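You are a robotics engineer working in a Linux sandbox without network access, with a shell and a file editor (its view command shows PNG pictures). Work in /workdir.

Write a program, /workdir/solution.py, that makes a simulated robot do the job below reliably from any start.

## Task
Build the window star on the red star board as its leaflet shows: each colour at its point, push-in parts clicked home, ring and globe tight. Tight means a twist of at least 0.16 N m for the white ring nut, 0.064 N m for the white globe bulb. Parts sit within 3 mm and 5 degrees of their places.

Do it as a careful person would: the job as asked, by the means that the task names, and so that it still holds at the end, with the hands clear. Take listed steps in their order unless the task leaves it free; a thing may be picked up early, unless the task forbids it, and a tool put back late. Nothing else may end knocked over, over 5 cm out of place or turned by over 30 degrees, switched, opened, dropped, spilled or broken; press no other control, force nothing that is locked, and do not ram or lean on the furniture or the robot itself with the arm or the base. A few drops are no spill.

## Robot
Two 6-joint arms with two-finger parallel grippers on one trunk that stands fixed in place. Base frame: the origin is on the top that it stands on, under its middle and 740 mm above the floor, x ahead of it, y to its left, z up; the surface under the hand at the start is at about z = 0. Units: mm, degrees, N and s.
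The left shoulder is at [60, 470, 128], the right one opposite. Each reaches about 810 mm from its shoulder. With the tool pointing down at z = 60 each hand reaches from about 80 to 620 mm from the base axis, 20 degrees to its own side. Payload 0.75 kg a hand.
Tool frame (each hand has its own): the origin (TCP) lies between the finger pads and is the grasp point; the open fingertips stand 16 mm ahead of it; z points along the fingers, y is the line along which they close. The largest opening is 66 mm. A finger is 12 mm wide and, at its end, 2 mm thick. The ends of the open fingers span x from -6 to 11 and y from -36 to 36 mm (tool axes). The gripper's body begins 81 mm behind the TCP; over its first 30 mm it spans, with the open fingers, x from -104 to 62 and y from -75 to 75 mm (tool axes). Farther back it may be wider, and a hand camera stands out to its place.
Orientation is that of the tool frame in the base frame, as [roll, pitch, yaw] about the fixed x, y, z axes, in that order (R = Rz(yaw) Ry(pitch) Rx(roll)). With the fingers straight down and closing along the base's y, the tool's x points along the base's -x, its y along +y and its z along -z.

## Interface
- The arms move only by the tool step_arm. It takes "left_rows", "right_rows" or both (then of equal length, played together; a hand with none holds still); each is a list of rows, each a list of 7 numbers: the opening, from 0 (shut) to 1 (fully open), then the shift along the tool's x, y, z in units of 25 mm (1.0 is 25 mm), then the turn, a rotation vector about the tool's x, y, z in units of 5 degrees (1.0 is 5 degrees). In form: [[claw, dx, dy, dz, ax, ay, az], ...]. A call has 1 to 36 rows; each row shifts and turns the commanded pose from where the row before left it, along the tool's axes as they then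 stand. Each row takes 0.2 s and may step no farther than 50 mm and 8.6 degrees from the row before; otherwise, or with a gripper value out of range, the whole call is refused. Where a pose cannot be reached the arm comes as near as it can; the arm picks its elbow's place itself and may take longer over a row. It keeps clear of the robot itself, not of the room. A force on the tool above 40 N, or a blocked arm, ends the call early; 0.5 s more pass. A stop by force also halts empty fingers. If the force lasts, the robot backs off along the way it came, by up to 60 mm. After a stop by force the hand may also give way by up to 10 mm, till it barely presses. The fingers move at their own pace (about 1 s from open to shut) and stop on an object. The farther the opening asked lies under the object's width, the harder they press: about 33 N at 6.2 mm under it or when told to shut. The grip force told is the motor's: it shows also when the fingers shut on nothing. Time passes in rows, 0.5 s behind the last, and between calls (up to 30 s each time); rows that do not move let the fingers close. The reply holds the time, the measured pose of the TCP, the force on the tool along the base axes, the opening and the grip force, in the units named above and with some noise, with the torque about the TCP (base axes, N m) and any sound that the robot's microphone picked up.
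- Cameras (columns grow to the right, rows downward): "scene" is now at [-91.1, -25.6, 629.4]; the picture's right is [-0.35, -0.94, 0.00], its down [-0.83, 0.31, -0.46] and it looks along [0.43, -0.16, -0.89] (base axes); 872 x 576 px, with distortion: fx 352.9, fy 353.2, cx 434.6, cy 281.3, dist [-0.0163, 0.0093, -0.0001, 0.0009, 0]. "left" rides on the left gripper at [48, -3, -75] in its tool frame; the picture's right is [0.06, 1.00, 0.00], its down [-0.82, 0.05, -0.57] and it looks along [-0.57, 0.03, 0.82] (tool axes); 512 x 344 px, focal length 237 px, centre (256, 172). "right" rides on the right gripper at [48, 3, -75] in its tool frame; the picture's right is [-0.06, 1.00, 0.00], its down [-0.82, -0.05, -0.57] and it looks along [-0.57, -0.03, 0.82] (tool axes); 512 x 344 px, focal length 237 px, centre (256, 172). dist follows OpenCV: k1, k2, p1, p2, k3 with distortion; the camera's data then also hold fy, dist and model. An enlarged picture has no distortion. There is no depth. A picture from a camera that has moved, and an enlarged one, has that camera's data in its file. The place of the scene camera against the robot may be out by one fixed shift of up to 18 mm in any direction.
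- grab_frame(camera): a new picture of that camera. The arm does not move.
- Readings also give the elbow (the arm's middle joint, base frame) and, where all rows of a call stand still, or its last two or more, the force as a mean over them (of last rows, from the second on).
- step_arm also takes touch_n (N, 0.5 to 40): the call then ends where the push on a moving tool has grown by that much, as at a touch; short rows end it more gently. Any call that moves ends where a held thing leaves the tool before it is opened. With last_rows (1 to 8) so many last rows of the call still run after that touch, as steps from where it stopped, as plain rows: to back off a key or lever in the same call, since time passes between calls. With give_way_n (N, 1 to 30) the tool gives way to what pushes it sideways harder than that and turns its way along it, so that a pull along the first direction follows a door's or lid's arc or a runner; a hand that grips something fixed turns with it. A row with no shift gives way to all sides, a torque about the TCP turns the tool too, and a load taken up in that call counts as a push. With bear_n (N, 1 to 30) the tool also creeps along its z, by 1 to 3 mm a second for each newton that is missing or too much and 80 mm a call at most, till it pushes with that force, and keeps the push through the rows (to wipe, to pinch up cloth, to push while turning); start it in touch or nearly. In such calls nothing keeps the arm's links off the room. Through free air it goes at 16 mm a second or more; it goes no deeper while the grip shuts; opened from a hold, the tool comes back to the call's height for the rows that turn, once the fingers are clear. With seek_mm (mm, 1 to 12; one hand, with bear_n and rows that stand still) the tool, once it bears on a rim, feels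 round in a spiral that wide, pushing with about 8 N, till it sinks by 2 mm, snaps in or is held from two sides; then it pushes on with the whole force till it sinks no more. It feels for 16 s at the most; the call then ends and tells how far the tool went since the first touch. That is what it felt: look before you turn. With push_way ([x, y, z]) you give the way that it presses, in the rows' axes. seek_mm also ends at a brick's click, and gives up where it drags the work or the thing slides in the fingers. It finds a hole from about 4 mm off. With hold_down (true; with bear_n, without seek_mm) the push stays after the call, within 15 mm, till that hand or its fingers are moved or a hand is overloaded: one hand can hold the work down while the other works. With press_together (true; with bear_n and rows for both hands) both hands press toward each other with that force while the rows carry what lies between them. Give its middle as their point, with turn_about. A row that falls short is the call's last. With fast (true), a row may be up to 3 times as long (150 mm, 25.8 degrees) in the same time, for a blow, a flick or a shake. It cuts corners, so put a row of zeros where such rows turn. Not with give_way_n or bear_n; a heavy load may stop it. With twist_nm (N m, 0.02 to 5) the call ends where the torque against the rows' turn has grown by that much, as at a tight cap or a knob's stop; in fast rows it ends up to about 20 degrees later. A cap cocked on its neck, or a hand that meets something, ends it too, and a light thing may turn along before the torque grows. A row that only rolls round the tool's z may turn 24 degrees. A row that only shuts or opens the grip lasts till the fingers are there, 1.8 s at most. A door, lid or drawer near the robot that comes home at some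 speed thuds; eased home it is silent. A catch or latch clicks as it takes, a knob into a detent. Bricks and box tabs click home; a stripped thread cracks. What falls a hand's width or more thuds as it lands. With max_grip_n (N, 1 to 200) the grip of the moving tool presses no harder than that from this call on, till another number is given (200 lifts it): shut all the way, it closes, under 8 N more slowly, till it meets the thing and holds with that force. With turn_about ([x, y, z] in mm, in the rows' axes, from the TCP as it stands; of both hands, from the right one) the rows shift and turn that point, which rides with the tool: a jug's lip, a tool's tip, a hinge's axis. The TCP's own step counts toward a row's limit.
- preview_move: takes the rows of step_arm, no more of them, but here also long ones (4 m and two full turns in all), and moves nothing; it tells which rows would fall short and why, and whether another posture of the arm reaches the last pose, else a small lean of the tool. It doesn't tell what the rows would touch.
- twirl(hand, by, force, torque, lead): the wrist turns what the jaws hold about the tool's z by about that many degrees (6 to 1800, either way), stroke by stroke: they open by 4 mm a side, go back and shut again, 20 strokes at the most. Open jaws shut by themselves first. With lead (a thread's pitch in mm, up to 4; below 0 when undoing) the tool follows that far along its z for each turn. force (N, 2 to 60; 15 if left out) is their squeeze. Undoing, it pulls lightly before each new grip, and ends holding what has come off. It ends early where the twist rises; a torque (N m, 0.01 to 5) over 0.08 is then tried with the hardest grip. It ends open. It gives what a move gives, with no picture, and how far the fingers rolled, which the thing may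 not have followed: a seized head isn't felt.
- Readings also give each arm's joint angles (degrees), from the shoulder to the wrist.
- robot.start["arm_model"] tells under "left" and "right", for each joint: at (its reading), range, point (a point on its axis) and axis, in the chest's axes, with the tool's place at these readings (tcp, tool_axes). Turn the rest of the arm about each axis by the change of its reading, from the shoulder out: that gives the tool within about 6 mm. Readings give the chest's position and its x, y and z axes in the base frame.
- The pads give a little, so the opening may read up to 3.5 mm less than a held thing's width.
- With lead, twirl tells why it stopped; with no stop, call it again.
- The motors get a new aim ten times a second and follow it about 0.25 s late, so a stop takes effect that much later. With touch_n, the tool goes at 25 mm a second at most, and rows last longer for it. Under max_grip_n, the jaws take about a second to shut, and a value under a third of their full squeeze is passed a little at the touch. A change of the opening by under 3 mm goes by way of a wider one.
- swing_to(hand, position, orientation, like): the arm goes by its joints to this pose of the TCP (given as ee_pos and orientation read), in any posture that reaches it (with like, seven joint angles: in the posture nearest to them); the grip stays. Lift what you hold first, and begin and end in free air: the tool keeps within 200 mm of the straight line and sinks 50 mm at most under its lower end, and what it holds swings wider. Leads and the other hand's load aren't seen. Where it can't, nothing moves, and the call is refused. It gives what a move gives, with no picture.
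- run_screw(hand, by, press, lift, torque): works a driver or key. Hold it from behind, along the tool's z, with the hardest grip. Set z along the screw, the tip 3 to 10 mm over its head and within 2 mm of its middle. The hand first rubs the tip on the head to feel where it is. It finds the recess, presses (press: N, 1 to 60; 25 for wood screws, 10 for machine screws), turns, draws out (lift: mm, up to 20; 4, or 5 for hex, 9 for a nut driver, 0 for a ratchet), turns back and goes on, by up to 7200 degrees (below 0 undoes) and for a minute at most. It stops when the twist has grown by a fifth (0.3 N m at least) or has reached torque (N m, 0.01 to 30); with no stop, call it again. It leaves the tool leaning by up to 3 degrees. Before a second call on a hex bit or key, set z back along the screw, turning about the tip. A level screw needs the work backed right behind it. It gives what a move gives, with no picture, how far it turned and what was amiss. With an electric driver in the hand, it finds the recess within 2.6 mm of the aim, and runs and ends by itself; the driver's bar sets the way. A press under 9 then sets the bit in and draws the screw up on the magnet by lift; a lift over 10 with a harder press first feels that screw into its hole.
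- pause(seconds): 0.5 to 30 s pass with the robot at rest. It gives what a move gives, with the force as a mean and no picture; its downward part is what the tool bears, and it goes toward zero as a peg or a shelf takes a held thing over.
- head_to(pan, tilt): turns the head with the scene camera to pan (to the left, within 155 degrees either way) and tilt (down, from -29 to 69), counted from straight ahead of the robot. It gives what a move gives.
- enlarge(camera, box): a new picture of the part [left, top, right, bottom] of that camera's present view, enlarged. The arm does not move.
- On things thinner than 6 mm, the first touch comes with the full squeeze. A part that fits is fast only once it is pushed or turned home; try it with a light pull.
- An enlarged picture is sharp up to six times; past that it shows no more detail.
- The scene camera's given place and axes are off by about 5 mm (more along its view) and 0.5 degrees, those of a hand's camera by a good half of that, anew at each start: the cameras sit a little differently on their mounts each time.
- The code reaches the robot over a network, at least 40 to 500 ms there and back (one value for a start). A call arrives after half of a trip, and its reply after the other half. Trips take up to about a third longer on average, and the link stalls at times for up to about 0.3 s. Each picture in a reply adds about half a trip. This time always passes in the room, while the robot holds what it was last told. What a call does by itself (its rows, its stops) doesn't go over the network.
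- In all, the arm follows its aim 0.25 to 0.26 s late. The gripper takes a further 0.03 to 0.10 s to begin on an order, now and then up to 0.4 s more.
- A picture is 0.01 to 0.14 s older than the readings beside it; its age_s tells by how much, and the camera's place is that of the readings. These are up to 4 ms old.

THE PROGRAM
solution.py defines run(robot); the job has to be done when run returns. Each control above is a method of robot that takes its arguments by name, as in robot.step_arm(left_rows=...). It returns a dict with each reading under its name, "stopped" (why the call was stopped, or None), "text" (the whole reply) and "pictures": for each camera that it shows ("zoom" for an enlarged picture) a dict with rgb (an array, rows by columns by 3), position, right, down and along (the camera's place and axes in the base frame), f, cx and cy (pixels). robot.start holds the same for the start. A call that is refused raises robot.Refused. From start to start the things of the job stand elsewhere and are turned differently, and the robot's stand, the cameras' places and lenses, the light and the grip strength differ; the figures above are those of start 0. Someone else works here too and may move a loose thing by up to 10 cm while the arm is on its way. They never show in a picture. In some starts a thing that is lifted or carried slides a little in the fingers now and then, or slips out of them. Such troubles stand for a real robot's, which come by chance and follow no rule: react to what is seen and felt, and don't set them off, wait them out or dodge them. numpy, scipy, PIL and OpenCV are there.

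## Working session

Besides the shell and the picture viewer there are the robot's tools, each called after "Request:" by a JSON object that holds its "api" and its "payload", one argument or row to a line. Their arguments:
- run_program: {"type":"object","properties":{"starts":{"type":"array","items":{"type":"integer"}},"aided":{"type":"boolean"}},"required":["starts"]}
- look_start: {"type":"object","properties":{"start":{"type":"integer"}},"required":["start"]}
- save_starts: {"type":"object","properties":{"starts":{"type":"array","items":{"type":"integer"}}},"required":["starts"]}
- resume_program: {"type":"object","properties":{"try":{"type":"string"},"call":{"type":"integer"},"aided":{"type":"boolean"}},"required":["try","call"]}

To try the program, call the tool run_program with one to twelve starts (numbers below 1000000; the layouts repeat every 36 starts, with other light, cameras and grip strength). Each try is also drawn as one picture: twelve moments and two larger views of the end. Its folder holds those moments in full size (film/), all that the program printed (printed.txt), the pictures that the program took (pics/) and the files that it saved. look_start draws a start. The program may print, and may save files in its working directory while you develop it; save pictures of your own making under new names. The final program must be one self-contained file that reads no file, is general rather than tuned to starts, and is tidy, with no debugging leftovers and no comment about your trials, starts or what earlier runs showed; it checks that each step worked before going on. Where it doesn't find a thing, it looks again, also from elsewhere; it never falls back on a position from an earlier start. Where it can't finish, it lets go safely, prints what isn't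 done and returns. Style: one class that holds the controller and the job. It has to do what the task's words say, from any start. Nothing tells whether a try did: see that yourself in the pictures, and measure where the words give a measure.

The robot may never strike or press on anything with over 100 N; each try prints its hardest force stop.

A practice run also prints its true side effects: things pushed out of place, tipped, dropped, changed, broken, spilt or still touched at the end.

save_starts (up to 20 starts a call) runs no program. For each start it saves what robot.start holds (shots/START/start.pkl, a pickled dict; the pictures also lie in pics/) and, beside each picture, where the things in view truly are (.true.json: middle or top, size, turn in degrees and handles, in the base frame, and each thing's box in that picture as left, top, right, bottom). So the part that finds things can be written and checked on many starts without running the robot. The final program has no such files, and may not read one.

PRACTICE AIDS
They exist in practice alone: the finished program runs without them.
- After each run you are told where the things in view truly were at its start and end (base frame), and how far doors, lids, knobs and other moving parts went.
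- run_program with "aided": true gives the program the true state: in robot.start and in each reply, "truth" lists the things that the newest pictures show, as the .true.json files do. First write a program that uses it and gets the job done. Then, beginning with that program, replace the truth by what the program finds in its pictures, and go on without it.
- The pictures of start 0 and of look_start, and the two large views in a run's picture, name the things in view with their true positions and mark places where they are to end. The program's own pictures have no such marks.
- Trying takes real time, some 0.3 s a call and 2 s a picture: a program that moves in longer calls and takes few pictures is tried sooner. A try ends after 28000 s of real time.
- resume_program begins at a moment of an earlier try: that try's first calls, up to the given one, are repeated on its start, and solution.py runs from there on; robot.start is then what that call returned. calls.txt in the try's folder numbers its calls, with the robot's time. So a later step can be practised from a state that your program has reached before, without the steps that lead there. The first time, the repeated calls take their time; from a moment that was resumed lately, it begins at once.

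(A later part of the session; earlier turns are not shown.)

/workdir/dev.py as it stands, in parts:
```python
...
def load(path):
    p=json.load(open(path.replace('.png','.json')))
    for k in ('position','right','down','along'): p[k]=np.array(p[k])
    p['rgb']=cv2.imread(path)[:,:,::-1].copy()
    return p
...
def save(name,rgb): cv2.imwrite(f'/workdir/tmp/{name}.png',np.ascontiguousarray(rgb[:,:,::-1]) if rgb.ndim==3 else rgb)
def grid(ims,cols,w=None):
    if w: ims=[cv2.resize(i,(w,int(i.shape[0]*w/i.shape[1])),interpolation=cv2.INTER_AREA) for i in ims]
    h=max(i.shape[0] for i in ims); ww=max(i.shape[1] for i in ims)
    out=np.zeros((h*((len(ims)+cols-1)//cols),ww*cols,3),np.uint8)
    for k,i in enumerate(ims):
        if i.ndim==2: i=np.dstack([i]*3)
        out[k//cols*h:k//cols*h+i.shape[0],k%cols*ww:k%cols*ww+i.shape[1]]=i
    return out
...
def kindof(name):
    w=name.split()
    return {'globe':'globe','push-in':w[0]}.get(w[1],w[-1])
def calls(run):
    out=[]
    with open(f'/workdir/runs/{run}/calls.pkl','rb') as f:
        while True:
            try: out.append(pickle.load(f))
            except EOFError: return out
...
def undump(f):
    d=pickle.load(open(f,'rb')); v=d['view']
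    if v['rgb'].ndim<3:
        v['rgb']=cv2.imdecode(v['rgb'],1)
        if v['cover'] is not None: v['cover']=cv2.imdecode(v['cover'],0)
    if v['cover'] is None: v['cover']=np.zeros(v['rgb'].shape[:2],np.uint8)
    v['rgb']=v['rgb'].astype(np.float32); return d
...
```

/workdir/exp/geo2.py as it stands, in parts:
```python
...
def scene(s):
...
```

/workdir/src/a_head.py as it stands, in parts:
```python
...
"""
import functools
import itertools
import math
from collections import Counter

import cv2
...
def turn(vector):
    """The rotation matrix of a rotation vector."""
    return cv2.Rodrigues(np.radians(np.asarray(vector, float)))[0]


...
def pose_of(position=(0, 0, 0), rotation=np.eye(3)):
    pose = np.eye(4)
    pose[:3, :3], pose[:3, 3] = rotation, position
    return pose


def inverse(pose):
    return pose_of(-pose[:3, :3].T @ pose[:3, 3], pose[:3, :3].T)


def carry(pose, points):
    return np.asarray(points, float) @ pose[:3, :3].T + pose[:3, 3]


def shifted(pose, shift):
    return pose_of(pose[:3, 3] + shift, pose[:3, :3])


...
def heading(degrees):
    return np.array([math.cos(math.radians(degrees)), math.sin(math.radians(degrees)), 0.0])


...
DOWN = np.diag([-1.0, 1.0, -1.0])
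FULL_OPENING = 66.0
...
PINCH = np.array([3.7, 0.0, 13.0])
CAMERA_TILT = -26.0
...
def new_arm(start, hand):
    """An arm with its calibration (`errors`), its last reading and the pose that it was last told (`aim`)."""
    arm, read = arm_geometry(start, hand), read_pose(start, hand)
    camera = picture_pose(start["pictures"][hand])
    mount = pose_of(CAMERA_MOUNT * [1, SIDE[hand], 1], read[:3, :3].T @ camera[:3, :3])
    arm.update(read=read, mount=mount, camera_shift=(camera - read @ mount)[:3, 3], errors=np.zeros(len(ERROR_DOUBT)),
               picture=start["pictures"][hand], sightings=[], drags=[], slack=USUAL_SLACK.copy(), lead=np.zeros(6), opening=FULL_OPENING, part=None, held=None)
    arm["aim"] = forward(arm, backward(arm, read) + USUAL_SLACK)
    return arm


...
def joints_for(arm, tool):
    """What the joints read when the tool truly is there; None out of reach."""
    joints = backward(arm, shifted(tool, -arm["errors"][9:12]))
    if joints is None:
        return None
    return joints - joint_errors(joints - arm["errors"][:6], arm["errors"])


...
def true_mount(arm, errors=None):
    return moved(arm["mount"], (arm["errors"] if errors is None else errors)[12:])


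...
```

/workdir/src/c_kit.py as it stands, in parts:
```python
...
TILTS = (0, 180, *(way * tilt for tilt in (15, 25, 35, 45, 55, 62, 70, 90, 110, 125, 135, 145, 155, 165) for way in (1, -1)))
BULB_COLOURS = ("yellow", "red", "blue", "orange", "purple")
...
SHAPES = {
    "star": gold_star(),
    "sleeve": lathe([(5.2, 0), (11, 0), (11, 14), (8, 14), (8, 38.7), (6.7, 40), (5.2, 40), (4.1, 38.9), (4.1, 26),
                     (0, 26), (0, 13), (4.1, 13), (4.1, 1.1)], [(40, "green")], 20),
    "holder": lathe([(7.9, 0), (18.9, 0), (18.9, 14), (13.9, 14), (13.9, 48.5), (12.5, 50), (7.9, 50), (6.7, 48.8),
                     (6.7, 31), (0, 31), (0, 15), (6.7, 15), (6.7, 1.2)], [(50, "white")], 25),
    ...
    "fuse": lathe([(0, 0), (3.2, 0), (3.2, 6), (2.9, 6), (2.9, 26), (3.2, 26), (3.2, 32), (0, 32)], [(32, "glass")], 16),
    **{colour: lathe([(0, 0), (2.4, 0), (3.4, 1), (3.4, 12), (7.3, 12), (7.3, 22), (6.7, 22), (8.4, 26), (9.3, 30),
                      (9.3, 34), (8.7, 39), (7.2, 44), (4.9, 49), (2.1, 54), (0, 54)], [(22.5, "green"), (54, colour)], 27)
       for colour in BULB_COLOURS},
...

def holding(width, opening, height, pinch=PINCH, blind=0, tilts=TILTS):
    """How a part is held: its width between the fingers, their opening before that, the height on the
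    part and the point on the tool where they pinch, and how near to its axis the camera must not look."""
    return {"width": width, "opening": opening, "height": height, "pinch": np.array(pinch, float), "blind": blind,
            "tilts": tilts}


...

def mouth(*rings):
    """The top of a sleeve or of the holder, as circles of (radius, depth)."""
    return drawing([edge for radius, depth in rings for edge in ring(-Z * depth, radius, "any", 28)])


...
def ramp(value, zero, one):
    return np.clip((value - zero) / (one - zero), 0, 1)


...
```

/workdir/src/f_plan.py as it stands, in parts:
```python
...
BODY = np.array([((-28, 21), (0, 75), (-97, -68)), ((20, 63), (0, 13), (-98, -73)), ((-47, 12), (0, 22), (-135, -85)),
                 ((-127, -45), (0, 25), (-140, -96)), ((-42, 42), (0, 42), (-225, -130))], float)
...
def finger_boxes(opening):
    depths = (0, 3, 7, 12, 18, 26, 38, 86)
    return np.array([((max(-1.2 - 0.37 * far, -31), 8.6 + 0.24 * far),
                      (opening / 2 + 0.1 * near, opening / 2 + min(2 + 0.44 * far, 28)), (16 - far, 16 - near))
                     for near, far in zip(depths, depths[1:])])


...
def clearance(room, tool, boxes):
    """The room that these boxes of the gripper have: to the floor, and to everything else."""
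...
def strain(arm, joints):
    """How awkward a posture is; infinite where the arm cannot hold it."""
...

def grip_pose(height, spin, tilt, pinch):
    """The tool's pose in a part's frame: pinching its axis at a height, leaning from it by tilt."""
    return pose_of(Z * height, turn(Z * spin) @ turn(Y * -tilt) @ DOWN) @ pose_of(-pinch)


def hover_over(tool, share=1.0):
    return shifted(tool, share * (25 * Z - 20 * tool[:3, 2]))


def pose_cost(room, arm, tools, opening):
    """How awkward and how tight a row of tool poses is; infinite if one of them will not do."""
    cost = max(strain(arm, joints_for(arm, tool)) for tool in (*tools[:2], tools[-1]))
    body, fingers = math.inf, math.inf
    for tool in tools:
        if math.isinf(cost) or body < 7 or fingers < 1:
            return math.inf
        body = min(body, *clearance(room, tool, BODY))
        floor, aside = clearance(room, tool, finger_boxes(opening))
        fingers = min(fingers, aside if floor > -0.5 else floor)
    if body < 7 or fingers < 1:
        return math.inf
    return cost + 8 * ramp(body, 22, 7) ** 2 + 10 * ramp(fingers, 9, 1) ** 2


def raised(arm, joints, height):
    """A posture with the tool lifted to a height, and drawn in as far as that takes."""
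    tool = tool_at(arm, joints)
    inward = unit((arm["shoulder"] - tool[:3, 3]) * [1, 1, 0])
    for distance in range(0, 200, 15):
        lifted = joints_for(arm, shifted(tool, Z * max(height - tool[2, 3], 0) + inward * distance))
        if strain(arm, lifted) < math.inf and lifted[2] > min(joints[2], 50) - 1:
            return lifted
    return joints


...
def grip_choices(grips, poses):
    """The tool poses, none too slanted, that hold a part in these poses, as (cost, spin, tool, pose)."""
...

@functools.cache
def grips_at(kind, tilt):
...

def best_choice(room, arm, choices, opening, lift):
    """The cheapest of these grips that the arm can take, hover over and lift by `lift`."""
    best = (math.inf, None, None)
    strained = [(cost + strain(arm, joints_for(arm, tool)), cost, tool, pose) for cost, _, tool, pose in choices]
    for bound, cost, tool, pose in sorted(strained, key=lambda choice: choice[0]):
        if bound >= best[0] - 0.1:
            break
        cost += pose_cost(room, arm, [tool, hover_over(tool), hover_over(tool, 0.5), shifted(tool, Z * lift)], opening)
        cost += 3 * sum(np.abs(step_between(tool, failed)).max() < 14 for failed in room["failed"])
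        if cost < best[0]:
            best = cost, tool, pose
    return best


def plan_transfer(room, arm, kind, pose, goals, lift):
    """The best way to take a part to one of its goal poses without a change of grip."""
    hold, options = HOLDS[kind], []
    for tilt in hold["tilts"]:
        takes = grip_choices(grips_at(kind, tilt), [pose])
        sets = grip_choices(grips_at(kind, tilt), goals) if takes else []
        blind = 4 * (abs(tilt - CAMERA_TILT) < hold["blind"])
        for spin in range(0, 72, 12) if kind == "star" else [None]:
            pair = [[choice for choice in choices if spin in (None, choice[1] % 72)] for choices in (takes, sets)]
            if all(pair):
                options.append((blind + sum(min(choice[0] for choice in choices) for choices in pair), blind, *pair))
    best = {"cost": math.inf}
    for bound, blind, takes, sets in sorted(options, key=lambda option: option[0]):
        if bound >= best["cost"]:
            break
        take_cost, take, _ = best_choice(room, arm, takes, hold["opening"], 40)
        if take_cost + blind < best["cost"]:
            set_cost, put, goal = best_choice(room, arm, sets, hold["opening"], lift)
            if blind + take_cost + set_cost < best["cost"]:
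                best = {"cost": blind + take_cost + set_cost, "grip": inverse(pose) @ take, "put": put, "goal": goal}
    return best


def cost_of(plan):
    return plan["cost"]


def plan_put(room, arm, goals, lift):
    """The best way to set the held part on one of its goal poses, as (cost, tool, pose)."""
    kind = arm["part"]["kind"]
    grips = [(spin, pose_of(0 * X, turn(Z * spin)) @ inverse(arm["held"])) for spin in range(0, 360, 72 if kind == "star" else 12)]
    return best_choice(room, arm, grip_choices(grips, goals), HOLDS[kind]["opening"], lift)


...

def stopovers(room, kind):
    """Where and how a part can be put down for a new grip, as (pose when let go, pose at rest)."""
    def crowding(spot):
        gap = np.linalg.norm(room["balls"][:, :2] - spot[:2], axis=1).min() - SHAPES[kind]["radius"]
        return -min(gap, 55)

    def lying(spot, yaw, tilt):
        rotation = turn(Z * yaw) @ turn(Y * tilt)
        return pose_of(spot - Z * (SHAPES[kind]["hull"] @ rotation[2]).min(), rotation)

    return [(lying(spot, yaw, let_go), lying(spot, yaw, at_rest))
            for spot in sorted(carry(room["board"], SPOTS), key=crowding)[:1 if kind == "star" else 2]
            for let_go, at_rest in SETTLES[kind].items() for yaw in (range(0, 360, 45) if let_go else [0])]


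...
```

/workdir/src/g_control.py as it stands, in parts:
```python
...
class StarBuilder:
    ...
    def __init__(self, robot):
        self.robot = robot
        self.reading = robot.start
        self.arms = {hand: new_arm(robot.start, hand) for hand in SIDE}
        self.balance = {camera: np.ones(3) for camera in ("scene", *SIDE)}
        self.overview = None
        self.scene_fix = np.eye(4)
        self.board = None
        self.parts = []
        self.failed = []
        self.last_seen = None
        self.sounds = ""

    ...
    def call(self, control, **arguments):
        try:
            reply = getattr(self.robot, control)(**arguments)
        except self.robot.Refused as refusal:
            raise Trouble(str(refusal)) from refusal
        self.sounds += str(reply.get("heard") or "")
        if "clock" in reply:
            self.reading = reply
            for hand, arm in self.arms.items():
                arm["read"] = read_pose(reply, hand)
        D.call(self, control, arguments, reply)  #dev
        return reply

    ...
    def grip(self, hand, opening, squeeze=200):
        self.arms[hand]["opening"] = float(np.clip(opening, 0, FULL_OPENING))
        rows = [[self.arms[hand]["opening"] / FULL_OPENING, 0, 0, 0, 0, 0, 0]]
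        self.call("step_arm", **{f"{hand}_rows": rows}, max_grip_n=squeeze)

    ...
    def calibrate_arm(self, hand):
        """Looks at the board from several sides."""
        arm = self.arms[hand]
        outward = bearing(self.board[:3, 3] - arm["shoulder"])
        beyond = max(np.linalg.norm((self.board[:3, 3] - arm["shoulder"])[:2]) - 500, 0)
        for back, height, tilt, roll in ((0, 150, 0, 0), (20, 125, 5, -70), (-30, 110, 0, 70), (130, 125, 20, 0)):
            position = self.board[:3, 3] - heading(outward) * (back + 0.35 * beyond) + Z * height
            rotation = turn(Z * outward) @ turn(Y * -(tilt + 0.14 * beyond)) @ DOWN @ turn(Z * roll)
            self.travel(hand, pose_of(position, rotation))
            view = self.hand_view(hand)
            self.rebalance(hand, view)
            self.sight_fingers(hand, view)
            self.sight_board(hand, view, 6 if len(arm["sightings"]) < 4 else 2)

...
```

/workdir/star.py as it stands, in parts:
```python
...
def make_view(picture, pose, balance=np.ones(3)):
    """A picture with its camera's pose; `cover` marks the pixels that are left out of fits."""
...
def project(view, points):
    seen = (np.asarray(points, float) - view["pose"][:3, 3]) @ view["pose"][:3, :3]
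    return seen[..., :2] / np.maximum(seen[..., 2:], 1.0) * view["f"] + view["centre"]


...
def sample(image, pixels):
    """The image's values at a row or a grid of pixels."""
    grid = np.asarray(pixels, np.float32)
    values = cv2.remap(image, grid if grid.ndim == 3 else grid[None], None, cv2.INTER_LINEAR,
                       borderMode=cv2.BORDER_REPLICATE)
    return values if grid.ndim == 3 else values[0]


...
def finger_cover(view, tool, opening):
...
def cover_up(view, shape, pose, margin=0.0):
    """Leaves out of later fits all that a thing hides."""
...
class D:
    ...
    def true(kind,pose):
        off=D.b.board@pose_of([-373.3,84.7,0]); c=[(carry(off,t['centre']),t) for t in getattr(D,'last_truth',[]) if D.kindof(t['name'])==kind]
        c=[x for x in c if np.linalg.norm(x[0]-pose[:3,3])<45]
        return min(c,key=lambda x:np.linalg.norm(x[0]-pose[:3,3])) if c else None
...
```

View /workdir/tmp/a.png

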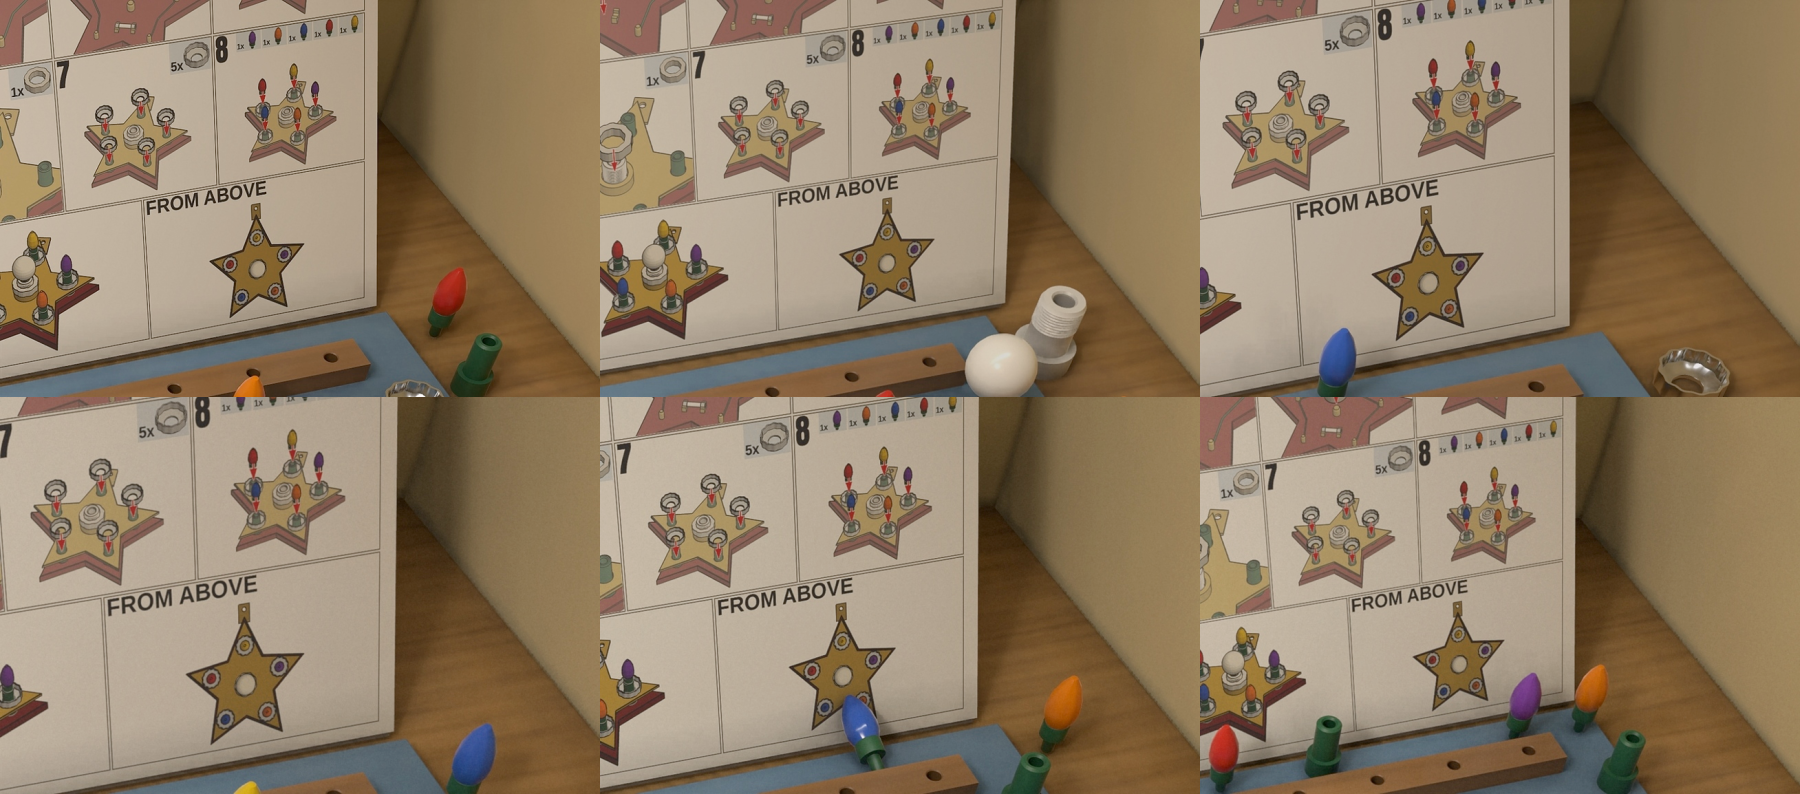

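View /workdir/start0/pics/000_scene.png

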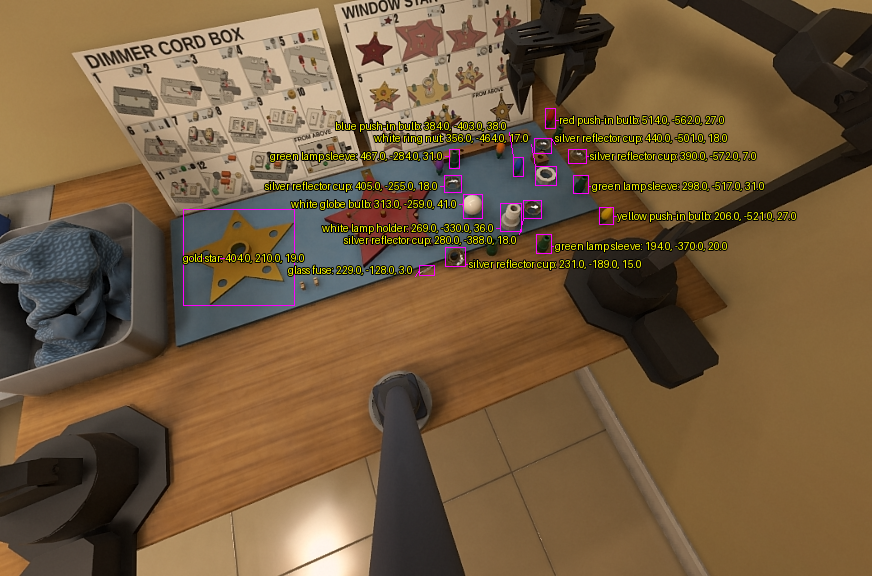

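```bash
cd /workdir && for s in 1 2 8 4; do echo == $s; grep -E "heard|PRESSED|TROUBLE" runs/021_start$s/log.txt | sed -E "s/  > step_arm \{'heard': ([^}]*)\}.*/\1/" | cut -c1-70 | head -$([ $s = 4 ] && echo 20 || echo 60) | tr '\n' ';'; echo; done
```

```text
== 1
[33 56s] TROUBLE fuse the fingers did not close on the part;[104 167s] 'snap';[105 168s] PRESSED fuse 0 0.18 snap;[137 212s] 'snap';[138 213s] PRESSED holder 0 0.8 snap;[171 258s] 'snap';[172 259s] PRESSED sleeve 0 1.3 snap;[210 310s] 'snap';[211 312s] PRESSED sleeve 0 0.07 snap;[239 349s] 'snap';[240 350s] PRESSED sleeve 0 0.6 snap;[278 402s] 'snap';[279 403s] PRESSED sleeve 0 0.31 snap;[307 442s] 'snap';[308 443s] PRESSED sleeve 0 1.0 snap;[353 506s] PRESSED star 0 0.19 ;[385 554s] PRESSED nut 0 -0.55 ;[545 821s] PRESSED cup 0 0.79 ;[584 873s] PRESSED cup 0 1.47 ;[619 919s] PRESSED cup 0 -0.08 ;[654 966s] PRESSED cup 0 0.28 ;[693 1018s] PRESSED cup 0 -0.07 ;[719 1057s] 'snap';[720 1058s] PRESSED yellow 0 1.39 snap;[747 1098s] PRESSED red 0 13.35 ;[768 1124s] 'snap';[769 1125s] PRESSED red 1 1.31 snap;[797 1166s] PRESSED blue 0 10.07 ;[812 1183s] 'snap';[813 1184s] PRESSED blue 1 1.84 snap;[859 1248s] 'snap';[860 1250s] PRESSED orange 0 2.21 snap;[887 1287s] 'snap';[888 1288s] PRESSED purple 0 0.93 snap;[916 1328s] PRESSED globe 1 8.04 ;[932 1347s] PRESSED globe 2 8.03 ;[945 1363s] PRESSED globe 3 7.69 ;[956 1376s] PRESSED globe 4 8.36 ;[982 1410s] PRESSED globe 5 7.6 ;[983 1411s] TROUBLE globe the part does not go home;[1039 1492s] PRESSED globe 0 -0.09 ;
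== 2
[44 57s] 'snap';[45 58s] PRESSED fuse 0 1.68 snap;[74 94s] PRESSED holder 0 7.2 ;[87 106s] PRESSED holder 1 14.49 ;[99 117s] PRESSED holder 2 14.09 ;[112 129s] PRESSED holder 3 13.88 ;[130 145s] 'snap';[131 146s] PRESSED holder 4 1.37 snap;[159 180s] 'snap';[160 181s] PRESSED sleeve 0 2.1 snap;[190 215s] 'snap';[191 216s] PRESSED sleeve 0 1.08 snap;[226 256s] 'snap';[227 257s] PRESSED sleeve 0 1.43 snap;[255 289s] 'snap';[256 290s] PRESSED sleeve 0 1.99 snap;[283 322s] 'snap';[284 322s] PRESSED sleeve 0 1.19 snap;[327 382s] PRESSED star 0 0.71 ;[358 421s] PRESSED nut 0 0.5 ;[464 591s] PRESSED cup 0 0.84 ;[497 632s] PRESSED cup 0 1.66 ;[529 671s] PRESSED cup 0 0.58 ;[560 708s] PRESSED cup 0 1.66 ;[590 747s] PRESSED cup 0 1.05 ;[618 779s] 'snap';[619 780s] PRESSED yellow 0 2.1 snap;[653 820s] 'snap';[654 820s] PRESSED red 0 1.65 snap;[687 862s] 'snap';[688 862s] PRESSED blue 0 1.87 snap;[717 899s] 'snap';[718 900s] PRESSED orange 0 1.17 snap;[751 940s] 'snap';[752 940s] PRESSED purple 0 1.21 snap;[786 988s] PRESSED globe 0 -0.02 ;
== 8
[56 75s] 'snap';[57 76s] PRESSED fuse 0 0.71 snap;[95 122s] 'snap';[96 123s] PRESSED holder 0 0.67 snap;[125 157s] 'snap';[126 158s] PRESSED sleeve 0 1.41 snap;[153 193s] 'snap';[154 194s] PRESSED sleeve 0 0.99 snap;[183 232s] 'snap';[184 232s] PRESSED sleeve 0 1.39 snap;[213 270s] 'snap';[214 271s] PRESSED sleeve 0 -0.55 snap;[243 308s] 'snap';[244 309s] PRESSED sleeve 0 1.51 snap;[291 375s] PRESSED star 0 1.26 ;[325 420s] PRESSED nut 0 0.07 ;[472 657s] PRESSED cup 0 0.6 ;[501 696s] PRESSED cup 0 1.03 ;[540 746s] PRESSED cup 0 -0.19 ;[575 792s] PRESSED cup 0 0.7 ;[608 834s] PRESSED cup 0 20.78 ;[619 846s] PRESSED cup 1 21.04 ;[629 857s] PRESSED cup 2 20.84 ;[640 869s] PRESSED cup 3 22.17 ;[657 886s] PRESSED cup 4 1.22 ;[689 928s] PRESSED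 yellow 0 12.38 ;[708 949s] PRESSED yellow 1 12.1 ;[726 970s] 'snap';[727 970s] PRESSED yellow 2 1.55 snap;[769 1024s] 'snap';[770 1025s] PRESSED red 0 0.72 snap;[807 1071s] 'snap';[808 1072s] PRESSED blue 0 0.89 snap;[840 1114s] 'snap';[841 1116s] 'pop';[841 1116s] PRESSED orange 0 -0.92 snappop;[872 1158s] 'snap';[873 1159s] PRESSED purple 2 0.7 snap;[910 1212s] PRESSED globe 2 7.09 ;[934 1239s] PRESSED globe 3 -0.91 ;[945 1260s] TROUBLE globe the part has come off its thread;[968 1298s] TROUBLE globe the part does not go home;[1021 1373s] TROUBLE globe the part is not where it was;[1070 1438s] PRESSED globe 1 0.35 ;
== 4
[53 73s] 'snap';[54 74s] PRESSED fuse 0 1.37 snap;[86 111s] 'snap';[87 112s] PRESSED holder 0 1.44 snap;[120 152s] 'snap';[121 153s] PRESSED sleeve 0 1.08 snap;[151 192s] 'snap';[152 193s] PRESSED sleeve 0 0.57 snap;[183 228s] 'snap';[184 229s] PRESSED sleeve 0 7.06 snap;[198 242s] PRESSED sleeve 1 9.49 ;[229 273s] PRESSED sleeve 2 -4.41 ;[258 303s] PRESSED sleeve 3 5.64 ;[280 325s] PRESSED sleeve 4 5.4 ;[307 353s] PRESSED sleeve 5 6.03 ;[308 354s] TROUBLE sleeve the part does not go home;[340 391s] 'thud, thud', 'stops so far': '3, the hardest at 50 N';[341 391s] TROUBLE sleeve the part is not where it was;[413 483s] PRESSED sleeve 0 -11.86 ;[443 511s] PRESSED sleeve 1 -11.33 ;
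```

```bash
cd /workdir && grep -E "stroke|tighten" runs/021_start2/log.txt | cut -c1-150 | awk '/tighten/{printf "%s/%s ",$4,$5; next}{print}'; grep -E "stroke|tighten" runs/021_start8/log.txt | cut -c1-150 | awk '/tighten/{printf "%s/%s ",$4,$5; next}{print}'
```

```text
[372 448s] stroke False 304.92 43.8 0.1 [ 0.23  0.   -1.81] T [374, -85, 63] 0 62
[379 467s] stroke False 609.73 44.1 0.07 [-0.27 -1.19 -1.62] T [373, -85, 62] 0 117
[391 492s] stroke False 914.18 44.2 0.11 [-0.26 -0.41 -0.21] T [373, -85, 60] 0 172
[410 522s] stroke True 1082.7 43.4 -0.23 [-0.58 -0.22  0.17] T [373, -85, 59] 0 1
8.45/0.18 9.5/0.21 9.81/0.24 10.59/0.29 11.38/0.28 12.09/0.28 12.78/0.35 13.78/0.32 14.59/0.31 15.08/0.36 16.2/0.38 16.79/0.39 17.8/0.5 18.45/0.47 18.87/0.52 19.76/0.54 [798 1013s] stroke False 304.73 38.7 0.08 [ 0.32 -0.53  0.28] T [373, -85, 92] 0 89
[805 1030s] stroke False 609.26 38.7 0.08 [ 0.31  0.06 -1.54] T [373, -84, 89] 0 144
[818 1055s] stroke True 900.46 38.6 -0.17 [0.01 0.57 1.95] T [373, -85, 87] 0 -145
130.86/0.09 131.75/0.25 132.18/0.19 132.67/0.45 [337 448s] stroke False 304.73 43.2 0.1 [ 0.09  1.28 -2.28] T [373, -84, 63] 0 -26
[358 485s] stroke False 609.28 43.3 0.11 [ 0.08  2.28 -2.09] T [373, -84, 62] 0 31
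[371 511s] stroke False 913.29 44.1 0.12 [-0.32  0.37 -1.89] T [373, -84, 60] 0 88
[392 544s] stroke True 1091.7 44.2 -0.23 [-0.22 -0.43 -2.9 ] T [373, -85, 59] 0 -90
18.41/-0.08 18.81/0.21 19.61/0.27 20.51/0.26 21.32/0.31 22.23/0.25 22.73/0.31 23.43/0.31 24.03/0.35 24.9/0.39 25.59/0.42 26.58/0.45 27.08/0.41 27.97/0.48 28.68/0.48 29.27/0.52 [424 591s] stroke True 1093.91 43.6 -0.28 [1.88 0.69 0.32] T [373, -85, 59] 0 -99
-158.36/0.02 -157.95/0.2 -157.5/0.39 -156.79/0.48 -156.09/0.5 -155.59/0.52 -154.59/0.53 -153.6/0.61 [1083 1470s] stroke False 304.32 38.0 0.11 [0.04 1.72 3.02] T [373, -85, 92] 0 -113
[1095 1496s] stroke False 608.4 38.1 0.13 [-0.28  1.69 -3.5 ] T [373, -85, 90] 0 -57
[1107 1519s] stroke False 912.62 38.7 0.22 [-0.27 -0.5  -1.09] T [373, -85, 87] 0 -1
[1114 1530s] stroke True 919.43 38.0 -0.22 [-1.86 -0.9   0.64] T [373, -85, 88] 0 3
-152.86/0.0 -152.42/0.17 -151.42/0.16 -150.68/0.25 -149.63/0.2 -149.33/0.19 -148.64/0.23 -147.54/0.23 -146.84/0.23 -145.8/0.24 -145.01/0.25 -144.11/0.25 -143.77/0.37 
```

```bash
cd /workdir && ls runs/021_start2/ | head -30 | tr '\n' ' '; ls runs/021_start2/film; python -c "
from dev import *
ims=[]
for s in (1,2):
  for f in sorted(glob.glob(f'runs/021_start{s}/v*_star.pkl'))[:2]:
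    d=undump(f); ims.append(np.clip(255*(d['view']['rgb']/230)**.8,0,255).astype(np.uint8))
f=sorted(glob.glob('runs/021_start2/film/*'))
ims+=[cv2.imread(x)[:,:,::-1] for x in f[-2:]]
save('a',grid(ims,3,w=600))
import json
for s in range(18):
    t=json.load(open(glob.glob(f'shots/{s}/pics/*scene.true.json')[0]))
    t=t if isinstance(t,list) else t.get('things',t)
    print(s,[(x['centre'],x['yaw']) for x in t if x['name']=='gold star'],[(x['centre'],x['yaw'],x['tilt']) for x in t if 'fuse' in x['name']])
"
```

```text
calls.pkl calls.txt film film.png log.txt pics printed.txt solution.py state13.pkl state134.pkl state163.pkl state194.pkl state230.pkl state259.pkl state287.pkl state330.pkl state433.pkl state467.pkl state48.pkl state500.pkl state532.pkl state563.pkl state593.pkl state622.pkl state657.pkl state691.pkl state721.pkl state755.pkl state827.pkl v0008_leaflet.pkl 00_0s.png
01_40s.png
02_89s.png
03_124s.png
04_174s.png
05_240s.png
06_371s.png
07_522s.png
08_641s.png
09_755s.png
10_931s.png
11_1071s.png
0 [([404.0, 210.0, 19.0], -90.0)] [([229.0, -128.0, 3.0], 103.0, 0)]
1 [([404.0, 210.0, 19.0], -90.0)] [([262.0, 178.0, 14.0], 142.0, 0)]
2 [([389.0, 194.0, 19.0], -80.0)] [([184.0, -161.0, 3.0], 98.0, 0)]
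3 [([404.0, 210.0, 19.0], -90.0)] [([213.0, 25.0, 3.0], 44.0, 60)]
4 [([404.0, 210.0, 19.0], -90.0)] [([197.0, 5.0, 3.0], 2.0, 0)]
5 [([368.0, 248.0, 19.0], -90.0)] [([513.0, 99.0, 14.0], 75.0, 0)]
6 [([404.0, 210.0, 19.0], -90.0)] [([217.0, -1.0, 3.0], 57.0, 0)]
7 [([404.0, 210.0, 19.0], -90.0)] [([234.0, 78.0, 12.0], -171.0, 39)]
8 [([404.0, 210.0, 19.0], -90.0)] [([184.0, -133.0, 3.0], -124.0, 0)]
9 [([330.0, 211.0, 19.0], 96.0)] [([178.0, -58.0, 3.0], 154.0, 0)]
10 [([404.0, 210.0, 19.0], -90.0)] [([245.0, 19.0, 14.0], -123.0, 0)]
11 [([404.0, 210.0, 19.0], -90.0)] [([222.0, -39.0, 3.0], 121.0, 150)]
12 [([401.0, 236.0, 19.0], -90.0)] [([244.0, 148.0, 14.0], -46.0, 0)]
13 [([404.0, 210.0, 19.0], -90.0)] [([252.0, -81.0, 14.0], 83.0, 0)]
14 [([404.0, 210.0, 19.0], -90.0)] [([189.0, 71.0, 3.0], 40.0, 0)]
15 [([404.0, 210.0, 19.0], -90.0)] [([240.0, 145.0, 14.0], -143.0, 0)]
16 [([371.0, 189.0, 19.0], 0.0)] [([194.0, 13.0, 3.0], 62.0, 0)]
17 [([404.0, 210.0, 19.0], -90.0)] [([186.0, -52.0, 3.0], -54.0, 0)]
```

View /workdir/tmp/a.png

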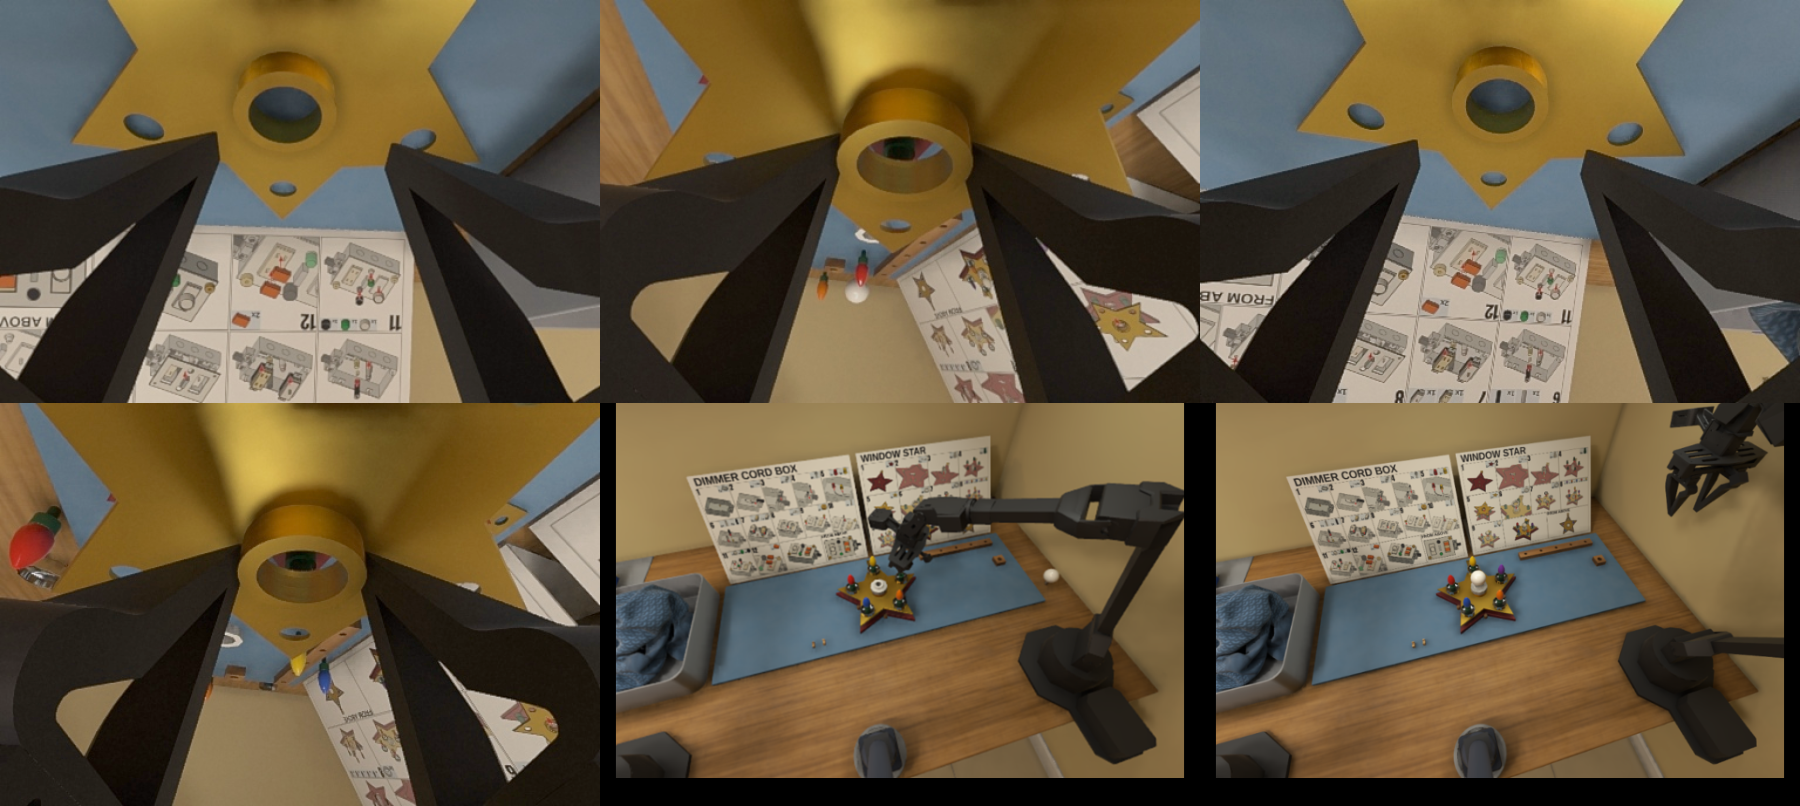

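```bash
cd /workdir && awk '/^\[81[0-9] |^\[8[234][0-9] /' runs/021_start8/log.txt | grep -v lower | cut -c1-150 | head -34; python -c "
from dev import *
C=calls('021_start8')
for i in range(835,844):
    n,k,r,e=C[i]
    if 'clock' in r: print(i+1,n,np.array(r['right_ee_pos']),np.array(r['right_orientation']),np.array(r['right_wrist_force']),np.array(r['right_moment']),r['right_gripper_width'],r.get('heard'),e['right'][1])
"; grep -E "pop" runs/021_start4/log.txt | cut -c1-100 | head
```

```text
[811 1074s] look blue [-0.37  0.09  0.81 -0.23  0.11 -0.  ] 0.67 err [0.3 0.3 0.7] tilt 0/0
[811 1074s] STATE DONE blue T [315, -42, 78] 0 -49
[811 1074s] PLAN orange right 2.45 [ 511.92 -507.29   38.  ] tilts 0 15 15 rest None merit 1.04 0
[813 1080s] look orange [-0.41  0.14  1.58 -0.27  0.02  0.  ] 0.78 
[821 1091s] grip 16.2 [ 0.81  0.51  1.54  0.01 -0.26  0.36] 
[824 1097s] held [ 2.81 -0.06 -3.53 -1.14 -4.84  0.29] 0.47 
[824 1097s] mouth [-0.31  0.45 -0.11] 0.82 69.08
[829 1104s]   push 0.0 [-0.19  1.48 14.28] 1.81  
[830 1105s]   push 2.0 [-0.96 -0.04  9.93] 0.12  
[831 1106s]   push 0 [-0.79  0.42  8.01] 1.32  
[832 1107s]   push 0 [-1.17  0.04  6.  ] 0.62  
[833 1108s]   push 0 [-1.   -0.1   5.31] 3.9  
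[834 1109s]   push 2 [-0.98 -0.2   4.02] 6.5  
[835 1110s]   push 2 [-0.88 -0.2   3.92] 7.64  
[836 1110s]   push 4 [-0.85  0.03  3.51] 12.05  
[837 1111s]   push 6 [-1.36  0.18  2.24] 13.3  
[838 1112s]   push 6 [-1.36  0.18  2.14] 14.31  
[839 1113s]   push 10 [-1.5   0.28  1.83] 17.44  
[840 1114s]   > step_arm {'heard': 'snap'} 
[840 1114s]   push 14 [-1.79 -0.55 -0.92] 23.29 snap 
[841 1116s]   > step_arm {'heard': 'pop'} 
[841 1116s] PRESSED orange 0 -0.92 snappop
[844 1118s] look orange [-0.72 -0.12  1.6  -0.12  0.06  0.  ] 0.65 
[844 1118s] STATE DONE orange 
[844 1118s] PLAN purple right 1.96 [ 515.43 -462.23   38.  ] tilts 0 15 15 rest None merit 1.11 0
[846 1123s] look purple [ 0.5   0.92 -0.8   0.25 -0.08 -0.  ] 0.55 
836 step_arm [ 317.  -121.5   83.2] [-178.3   10.  -129.4] [-4.3 -3.8 11.8] [ 0.03 -0.02 -0.06] 15.5 None [ 0.23 -0.54 -0.18 -0.28  0.02  0.08]
837 step_arm [ 316.6 -121.3   81.9] [-178.4    9.8 -129.4] [-1.6 -1.7 14.3] [-0.07  0.08 -0.07] 15.0 None [ 0.23 -0.54 -0.18 -0.28  0.02  0.08]
838 step_arm [ 316.6 -121.3   81.8] [-178.4    9.8 -129.4] [-1.5 -1.5 15.4] [-0.12  0.06 -0.02] 15.0 None [ 0.23 -0.54 -0.18 -0.28  0.02  0.08]
839 step_arm [ 316.5 -121.3   81.5] [-178.6    9.9 -129.4] [-2.5 -2.5 18. ] [ 0.03 -0.04 -0.03] 14.8 None [ 0.23 -0.54 -0.18 -0.28  0.02  0.08]
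840 step_arm [ 316.4 -122.    78.7] [-178.7    9.5 -129.6] [-2.6 -4.  23.4] [-0.02 -0.13 -0.04] 14.3 snap [ 0.23 -0.54 -0.18 -0.28  0.02  0.08]
841 step_arm [ 316.2 -121.8   79.6] [-178.6    9.3 -129.6] [-2.9 -3.1 -1.3] [ 0.06 -0.09 -0.02] 14.3 pop [ 0.23 -0.54 -0.18 -0.28  0.02  0.08]
842 step_arm [ 316.5 -120.5   80.2] [-178.9    9.6 -129.8] [-1.3 -0.4  0.2] [-0.11  0.03 -0.09] 34.3 None [ 0.23 -0.54 -0.18 -0.28  0.02  0.08]
843 step_arm [ 314.8 -122.6  126.1] [-178.9   10.  -130. ] [-1.3  0.4 -3.3] [ 0.04 -0.06 -0.05] 34.3 None [ 0.23 -0.54 -0.18 -0.28  0.02  0.08]
```

```bash
cd /workdir && cp -r src src_021 && python - <<'E'
import re
def sub(path,old,new,count=1):
    s=open(path).read(); assert s.count(old)>=1,(path,old); open(path,'w').write(s.replace(old,new) if count==0 else s.replace(old,new,count))
K='src/c_kit.py'
sub(K,'''(7.3, 22), (6.7, 22), (8.4, 26), (9.3, 30),
                      (9.3, 34), (8.7, 39), (7.2, 44), (4.9, 49), (2.1, 54)''','''(7.3, 22), (6.9, 22), (8.5, 26), (9.4, 30),
                      (9.5, 34), (8.8, 39), (7.3, 44), (5.0, 49), (2.2, 54)''')
s=open(K).read(); a=s.index('def holding'); b=s.index('def mouth')
s=s[:a]+'''def holding(width, opening, height, pinch=PINCH, blind=(0, 0), tilts=TILTS, roll=0):
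    """How a part is held: its width between the fingers, their opening before that, the height on the
    part and the point on the tool where they pinch, and how near to its axis the camera should not look,
    with the cost of doing so."""
    grips = {tilt: [(spin, pose_of(Z * height, turn(Z * spin) @ turn(Y * -tilt) @ DOWN @ turn(Z * way)) @ pose_of(-np.array(pinch)))
                    for spin in range(0, 360, 12) for way in [roll]] for tilt in tilts}
    return {"width": width, "opening": opening, "height": height, "pinch": np.array(pinch, float), "blind": blind, "grips": grips}


HOLDS = {
    "fuse": holding(6.4, 22, 0, tilts=(90, -90, 70, -70, 110, -110)),
    "holder": holding(28, 44, -6.5, blind=(20, 4)),
    "sleeve": holding(16, 32, 1.5, blind=(20, 4)),
    "star": holding(42, 58, 10),
    "nut": holding(44, 60, -1, (1, 0, 13)),
    "cup": holding(37, 52, 1),
    "globe": holding(40, 56, 10, (1, 0, 10), blind=(50, 15)),
    **dict.fromkeys(BULB_COLOURS, holding(14, 34, -10.5, blind=(35, 4))),
}
# Holds that will only do for taking a part out of a tight corner.
SPARE_HOLDS = {
    "fuse": holding(32, 46, 0, tilts=(90, -90), roll=90),
    "holder": holding(28, 42, 14),
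    "sleeve": holding(16, 30, 12),
    "globe": holding(40, 54, 10, (1, 0, 10)),
    **dict.fromkeys(BULB_COLOURS, holding(19, 33, 5)),
}


'''.replace(" @ turn(Z * way)"," @ turn(Z * roll)").replace(" for way in [roll]","")+s[b:]
open(K,'w').write(s)
P='src/f_plan.py'
s=open(P).read()
a=s.index('def grip_pose'); b=s.index('def hover_over'); s=s[:a]+s[b:]
a=s.index('@functools.cache'); b=s.index('def best_choice'); s=s[:a]+s[b:]
a=s.index('def pose_cost'); b=s.index('def raised')
s=s[:a]+'''def pose_cost(room, arm, tools, opening):
    """How awkward and how tight a row of tool poses is; infinite if one of them will not do."""
    cost = max(strain(arm, joints_for(arm, tool)) for tool in (*tools[:2], tools[-1]))
    gaps = np.full(3, math.inf)
    for tool in tools if cost < math.inf else ():
        gaps = np.minimum(gaps, [min(clearance(room, tool, BODY)), *clearance(room, tool, finger_boxes(opening))])
        if (gaps < [5, -2.5, 0]).any():
            return math.inf
    body, floor, aside = gaps
    return cost + 10 * ramp(body, 22, 5) ** 2 + 10 * ramp(floor, -0.3, -2.5) + 13 * ramp(aside, 9, 0) ** 2


'''+s[b:]
a=s.index('def plan_transfer'); b=s.index('def cost_of')
s=s[:a]+'''def plan_transfer(room, arm, kind, hold, pose, goals, lift):
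    """The best way to take a part to one of its goal poses without a change of grip."""
    options, best = [], {"cost": math.inf}
    for tilt, grips in hold["grips"].items():
        takes = grip_choices(grips, [pose])
        sets = grip_choices(grips, goals) if takes else []
        blind = hold["blind"][1] * (abs(tilt - CAMERA_TILT) < hold["blind"][0])
        for spin in range(0, 72, 12) if kind == "star" else [None]:
            pair = [[choice for choice in choices if spin in (None, choice[1] % 72)] for choices in (takes, sets)]
            if all(pair):
                options.append((blind + sum(min(choice[0] for choice in choices) for choices in pair), blind, *pair))
    for opening, narrow in ((hold["opening"], 0), (hold["opening"] - 7, 4)):
        for bound, blind, takes, sets in sorted(options, key=lambda option: option[0]):
            if bound + narrow >= best["cost"]:
                break
            take_cost, take, _ = best_choice(room, arm, takes, opening, 40)
            if narrow + blind + take_cost < best["cost"]:
                set_cost, put, goal = best_choice(room, arm, sets, opening, lift)
                best = min(best, {"cost": narrow + blind + take_cost + set_cost, "grip": None if take is None else inverse(pose) @ take,
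                                  "put": put, "goal": goal, "hold": dict(hold, opening=opening)}, key=cost_of)
    return best


'''.replace("None if take is None else ","")+s[b:]
s=s.replace('grip_choices(grips, goals), HOLDS[kind]["opening"], lift)','grip_choices(grips, goals), arm["hold"]["opening"], lift)')
s=s.replace('''def stopovers(room''','''def plan_peek(room, arm, hover, points):
    """A pose near hover from which the camera sees these points past the fingers and the held part."""
    view = make_view(arm["picture"], true_mount(arm))
    view["cover"] = finger_cover(view, np.eye(4), arm["hold"]["width"])
    cover_up(view, SHAPES[arm["part"]["kind"]], arm["held"], 1.5)
    choices = []
    for distance, angle in itertools.product(range(0, 36, 5), range(0, 360, 30)):
        tool = shifted(hover, distance * heading(angle))
        hidden = sample(view["cover"], project(view, carry(inverse(tool), points))) > 0
        choices.append((30 * hidden.mean() + distance / 2.5, angle, tool, None))
    tool = best_choice(room, arm, choices, arm["hold"]["width"], 0)[1]
    return hover if tool is None else tool


def stopovers(room''')
open(P,'w').write(s)
sub('src/a_head.py','import functools\n','')
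sub('src/a_head.py','import math\n','import math\nimport re\n')
sub('src/a_head.py','''lead=np.zeros(6), opening=FULL_OPENING, part=None, held=None)''','''lead=np.zeros(6),
               opening=FULL_OPENING, part=None, hold=None, held=None)''')
G='src/g_control.py'
sub(G,'self.sounds = ""','self.heard = Counter()')
sub(G,'self.sounds += str(reply.get("heard") or "")','self.heard.update(re.findall("[a-z]+", str(reply.get("heard") or "")))')
E
grep -n "functools" src/*.py
cat > exp/plan2.py <<'E'
import sys,time,os; sys.path[:0]=['/workdir']; os.chdir('/workdir/tmp')
from dev import *
import json
T=[]
for s in range(18):
    t=json.load(open(glob.glob(f'/workdir/shots/{s}/pics/*scene.true.json')[0])); t=t if isinstance(t,list) else t['things']
    P=np.array([x['centre'] for x in t]); K=[kindof(x['name']) for x in t]
    for i,x in enumerate(t):
        d=np.linalg.norm(P[:,:2]-P[i,:2],axis=1); d[i]=999
        T.append((K[i],*P[i],d.min(),K[d.argmin()],s))
T.sort(key=lambda t:t[4]); print([(t[0],t[5],round(t[4]),t[6]) for t in T[:24:2]])
im=np.full((500,1100,3),255,np.uint8)
cv2.rectangle(im,(400-345,620-532),(400+536,620-238),(0,0,0))
for t in T: cv2.putText(im,{'yellow':'b','red':'b','orange':'b','purple':'b','star':'*'}.get(t[0],t[0][0]),(int(400-t[2])-4,int(620-t[1])+4),0,.45,(200,0,0),1,cv2.LINE_AA)
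save('a',im)
E
python exp/plan2.py
```

```text
[('yellow', 'red', 39, 9), ('sleeve', 'blue', 39, 15), ('cup', 'red', 44, 13), ('sleeve', 'red', 46, 14), ('fuse', 'sleeve', 46, 10), ('sleeve', 'red', 49, 16), ('sleeve', 'blue', 49, 14), ('sleeve', 'red', 49, 16), ('cup', 'yellow', 52, 10), ('red', 'sleeve', 52, 5), ('cup', 'sleeve', 55, 9), ('holder', 'sleeve', 55, 2)]
```

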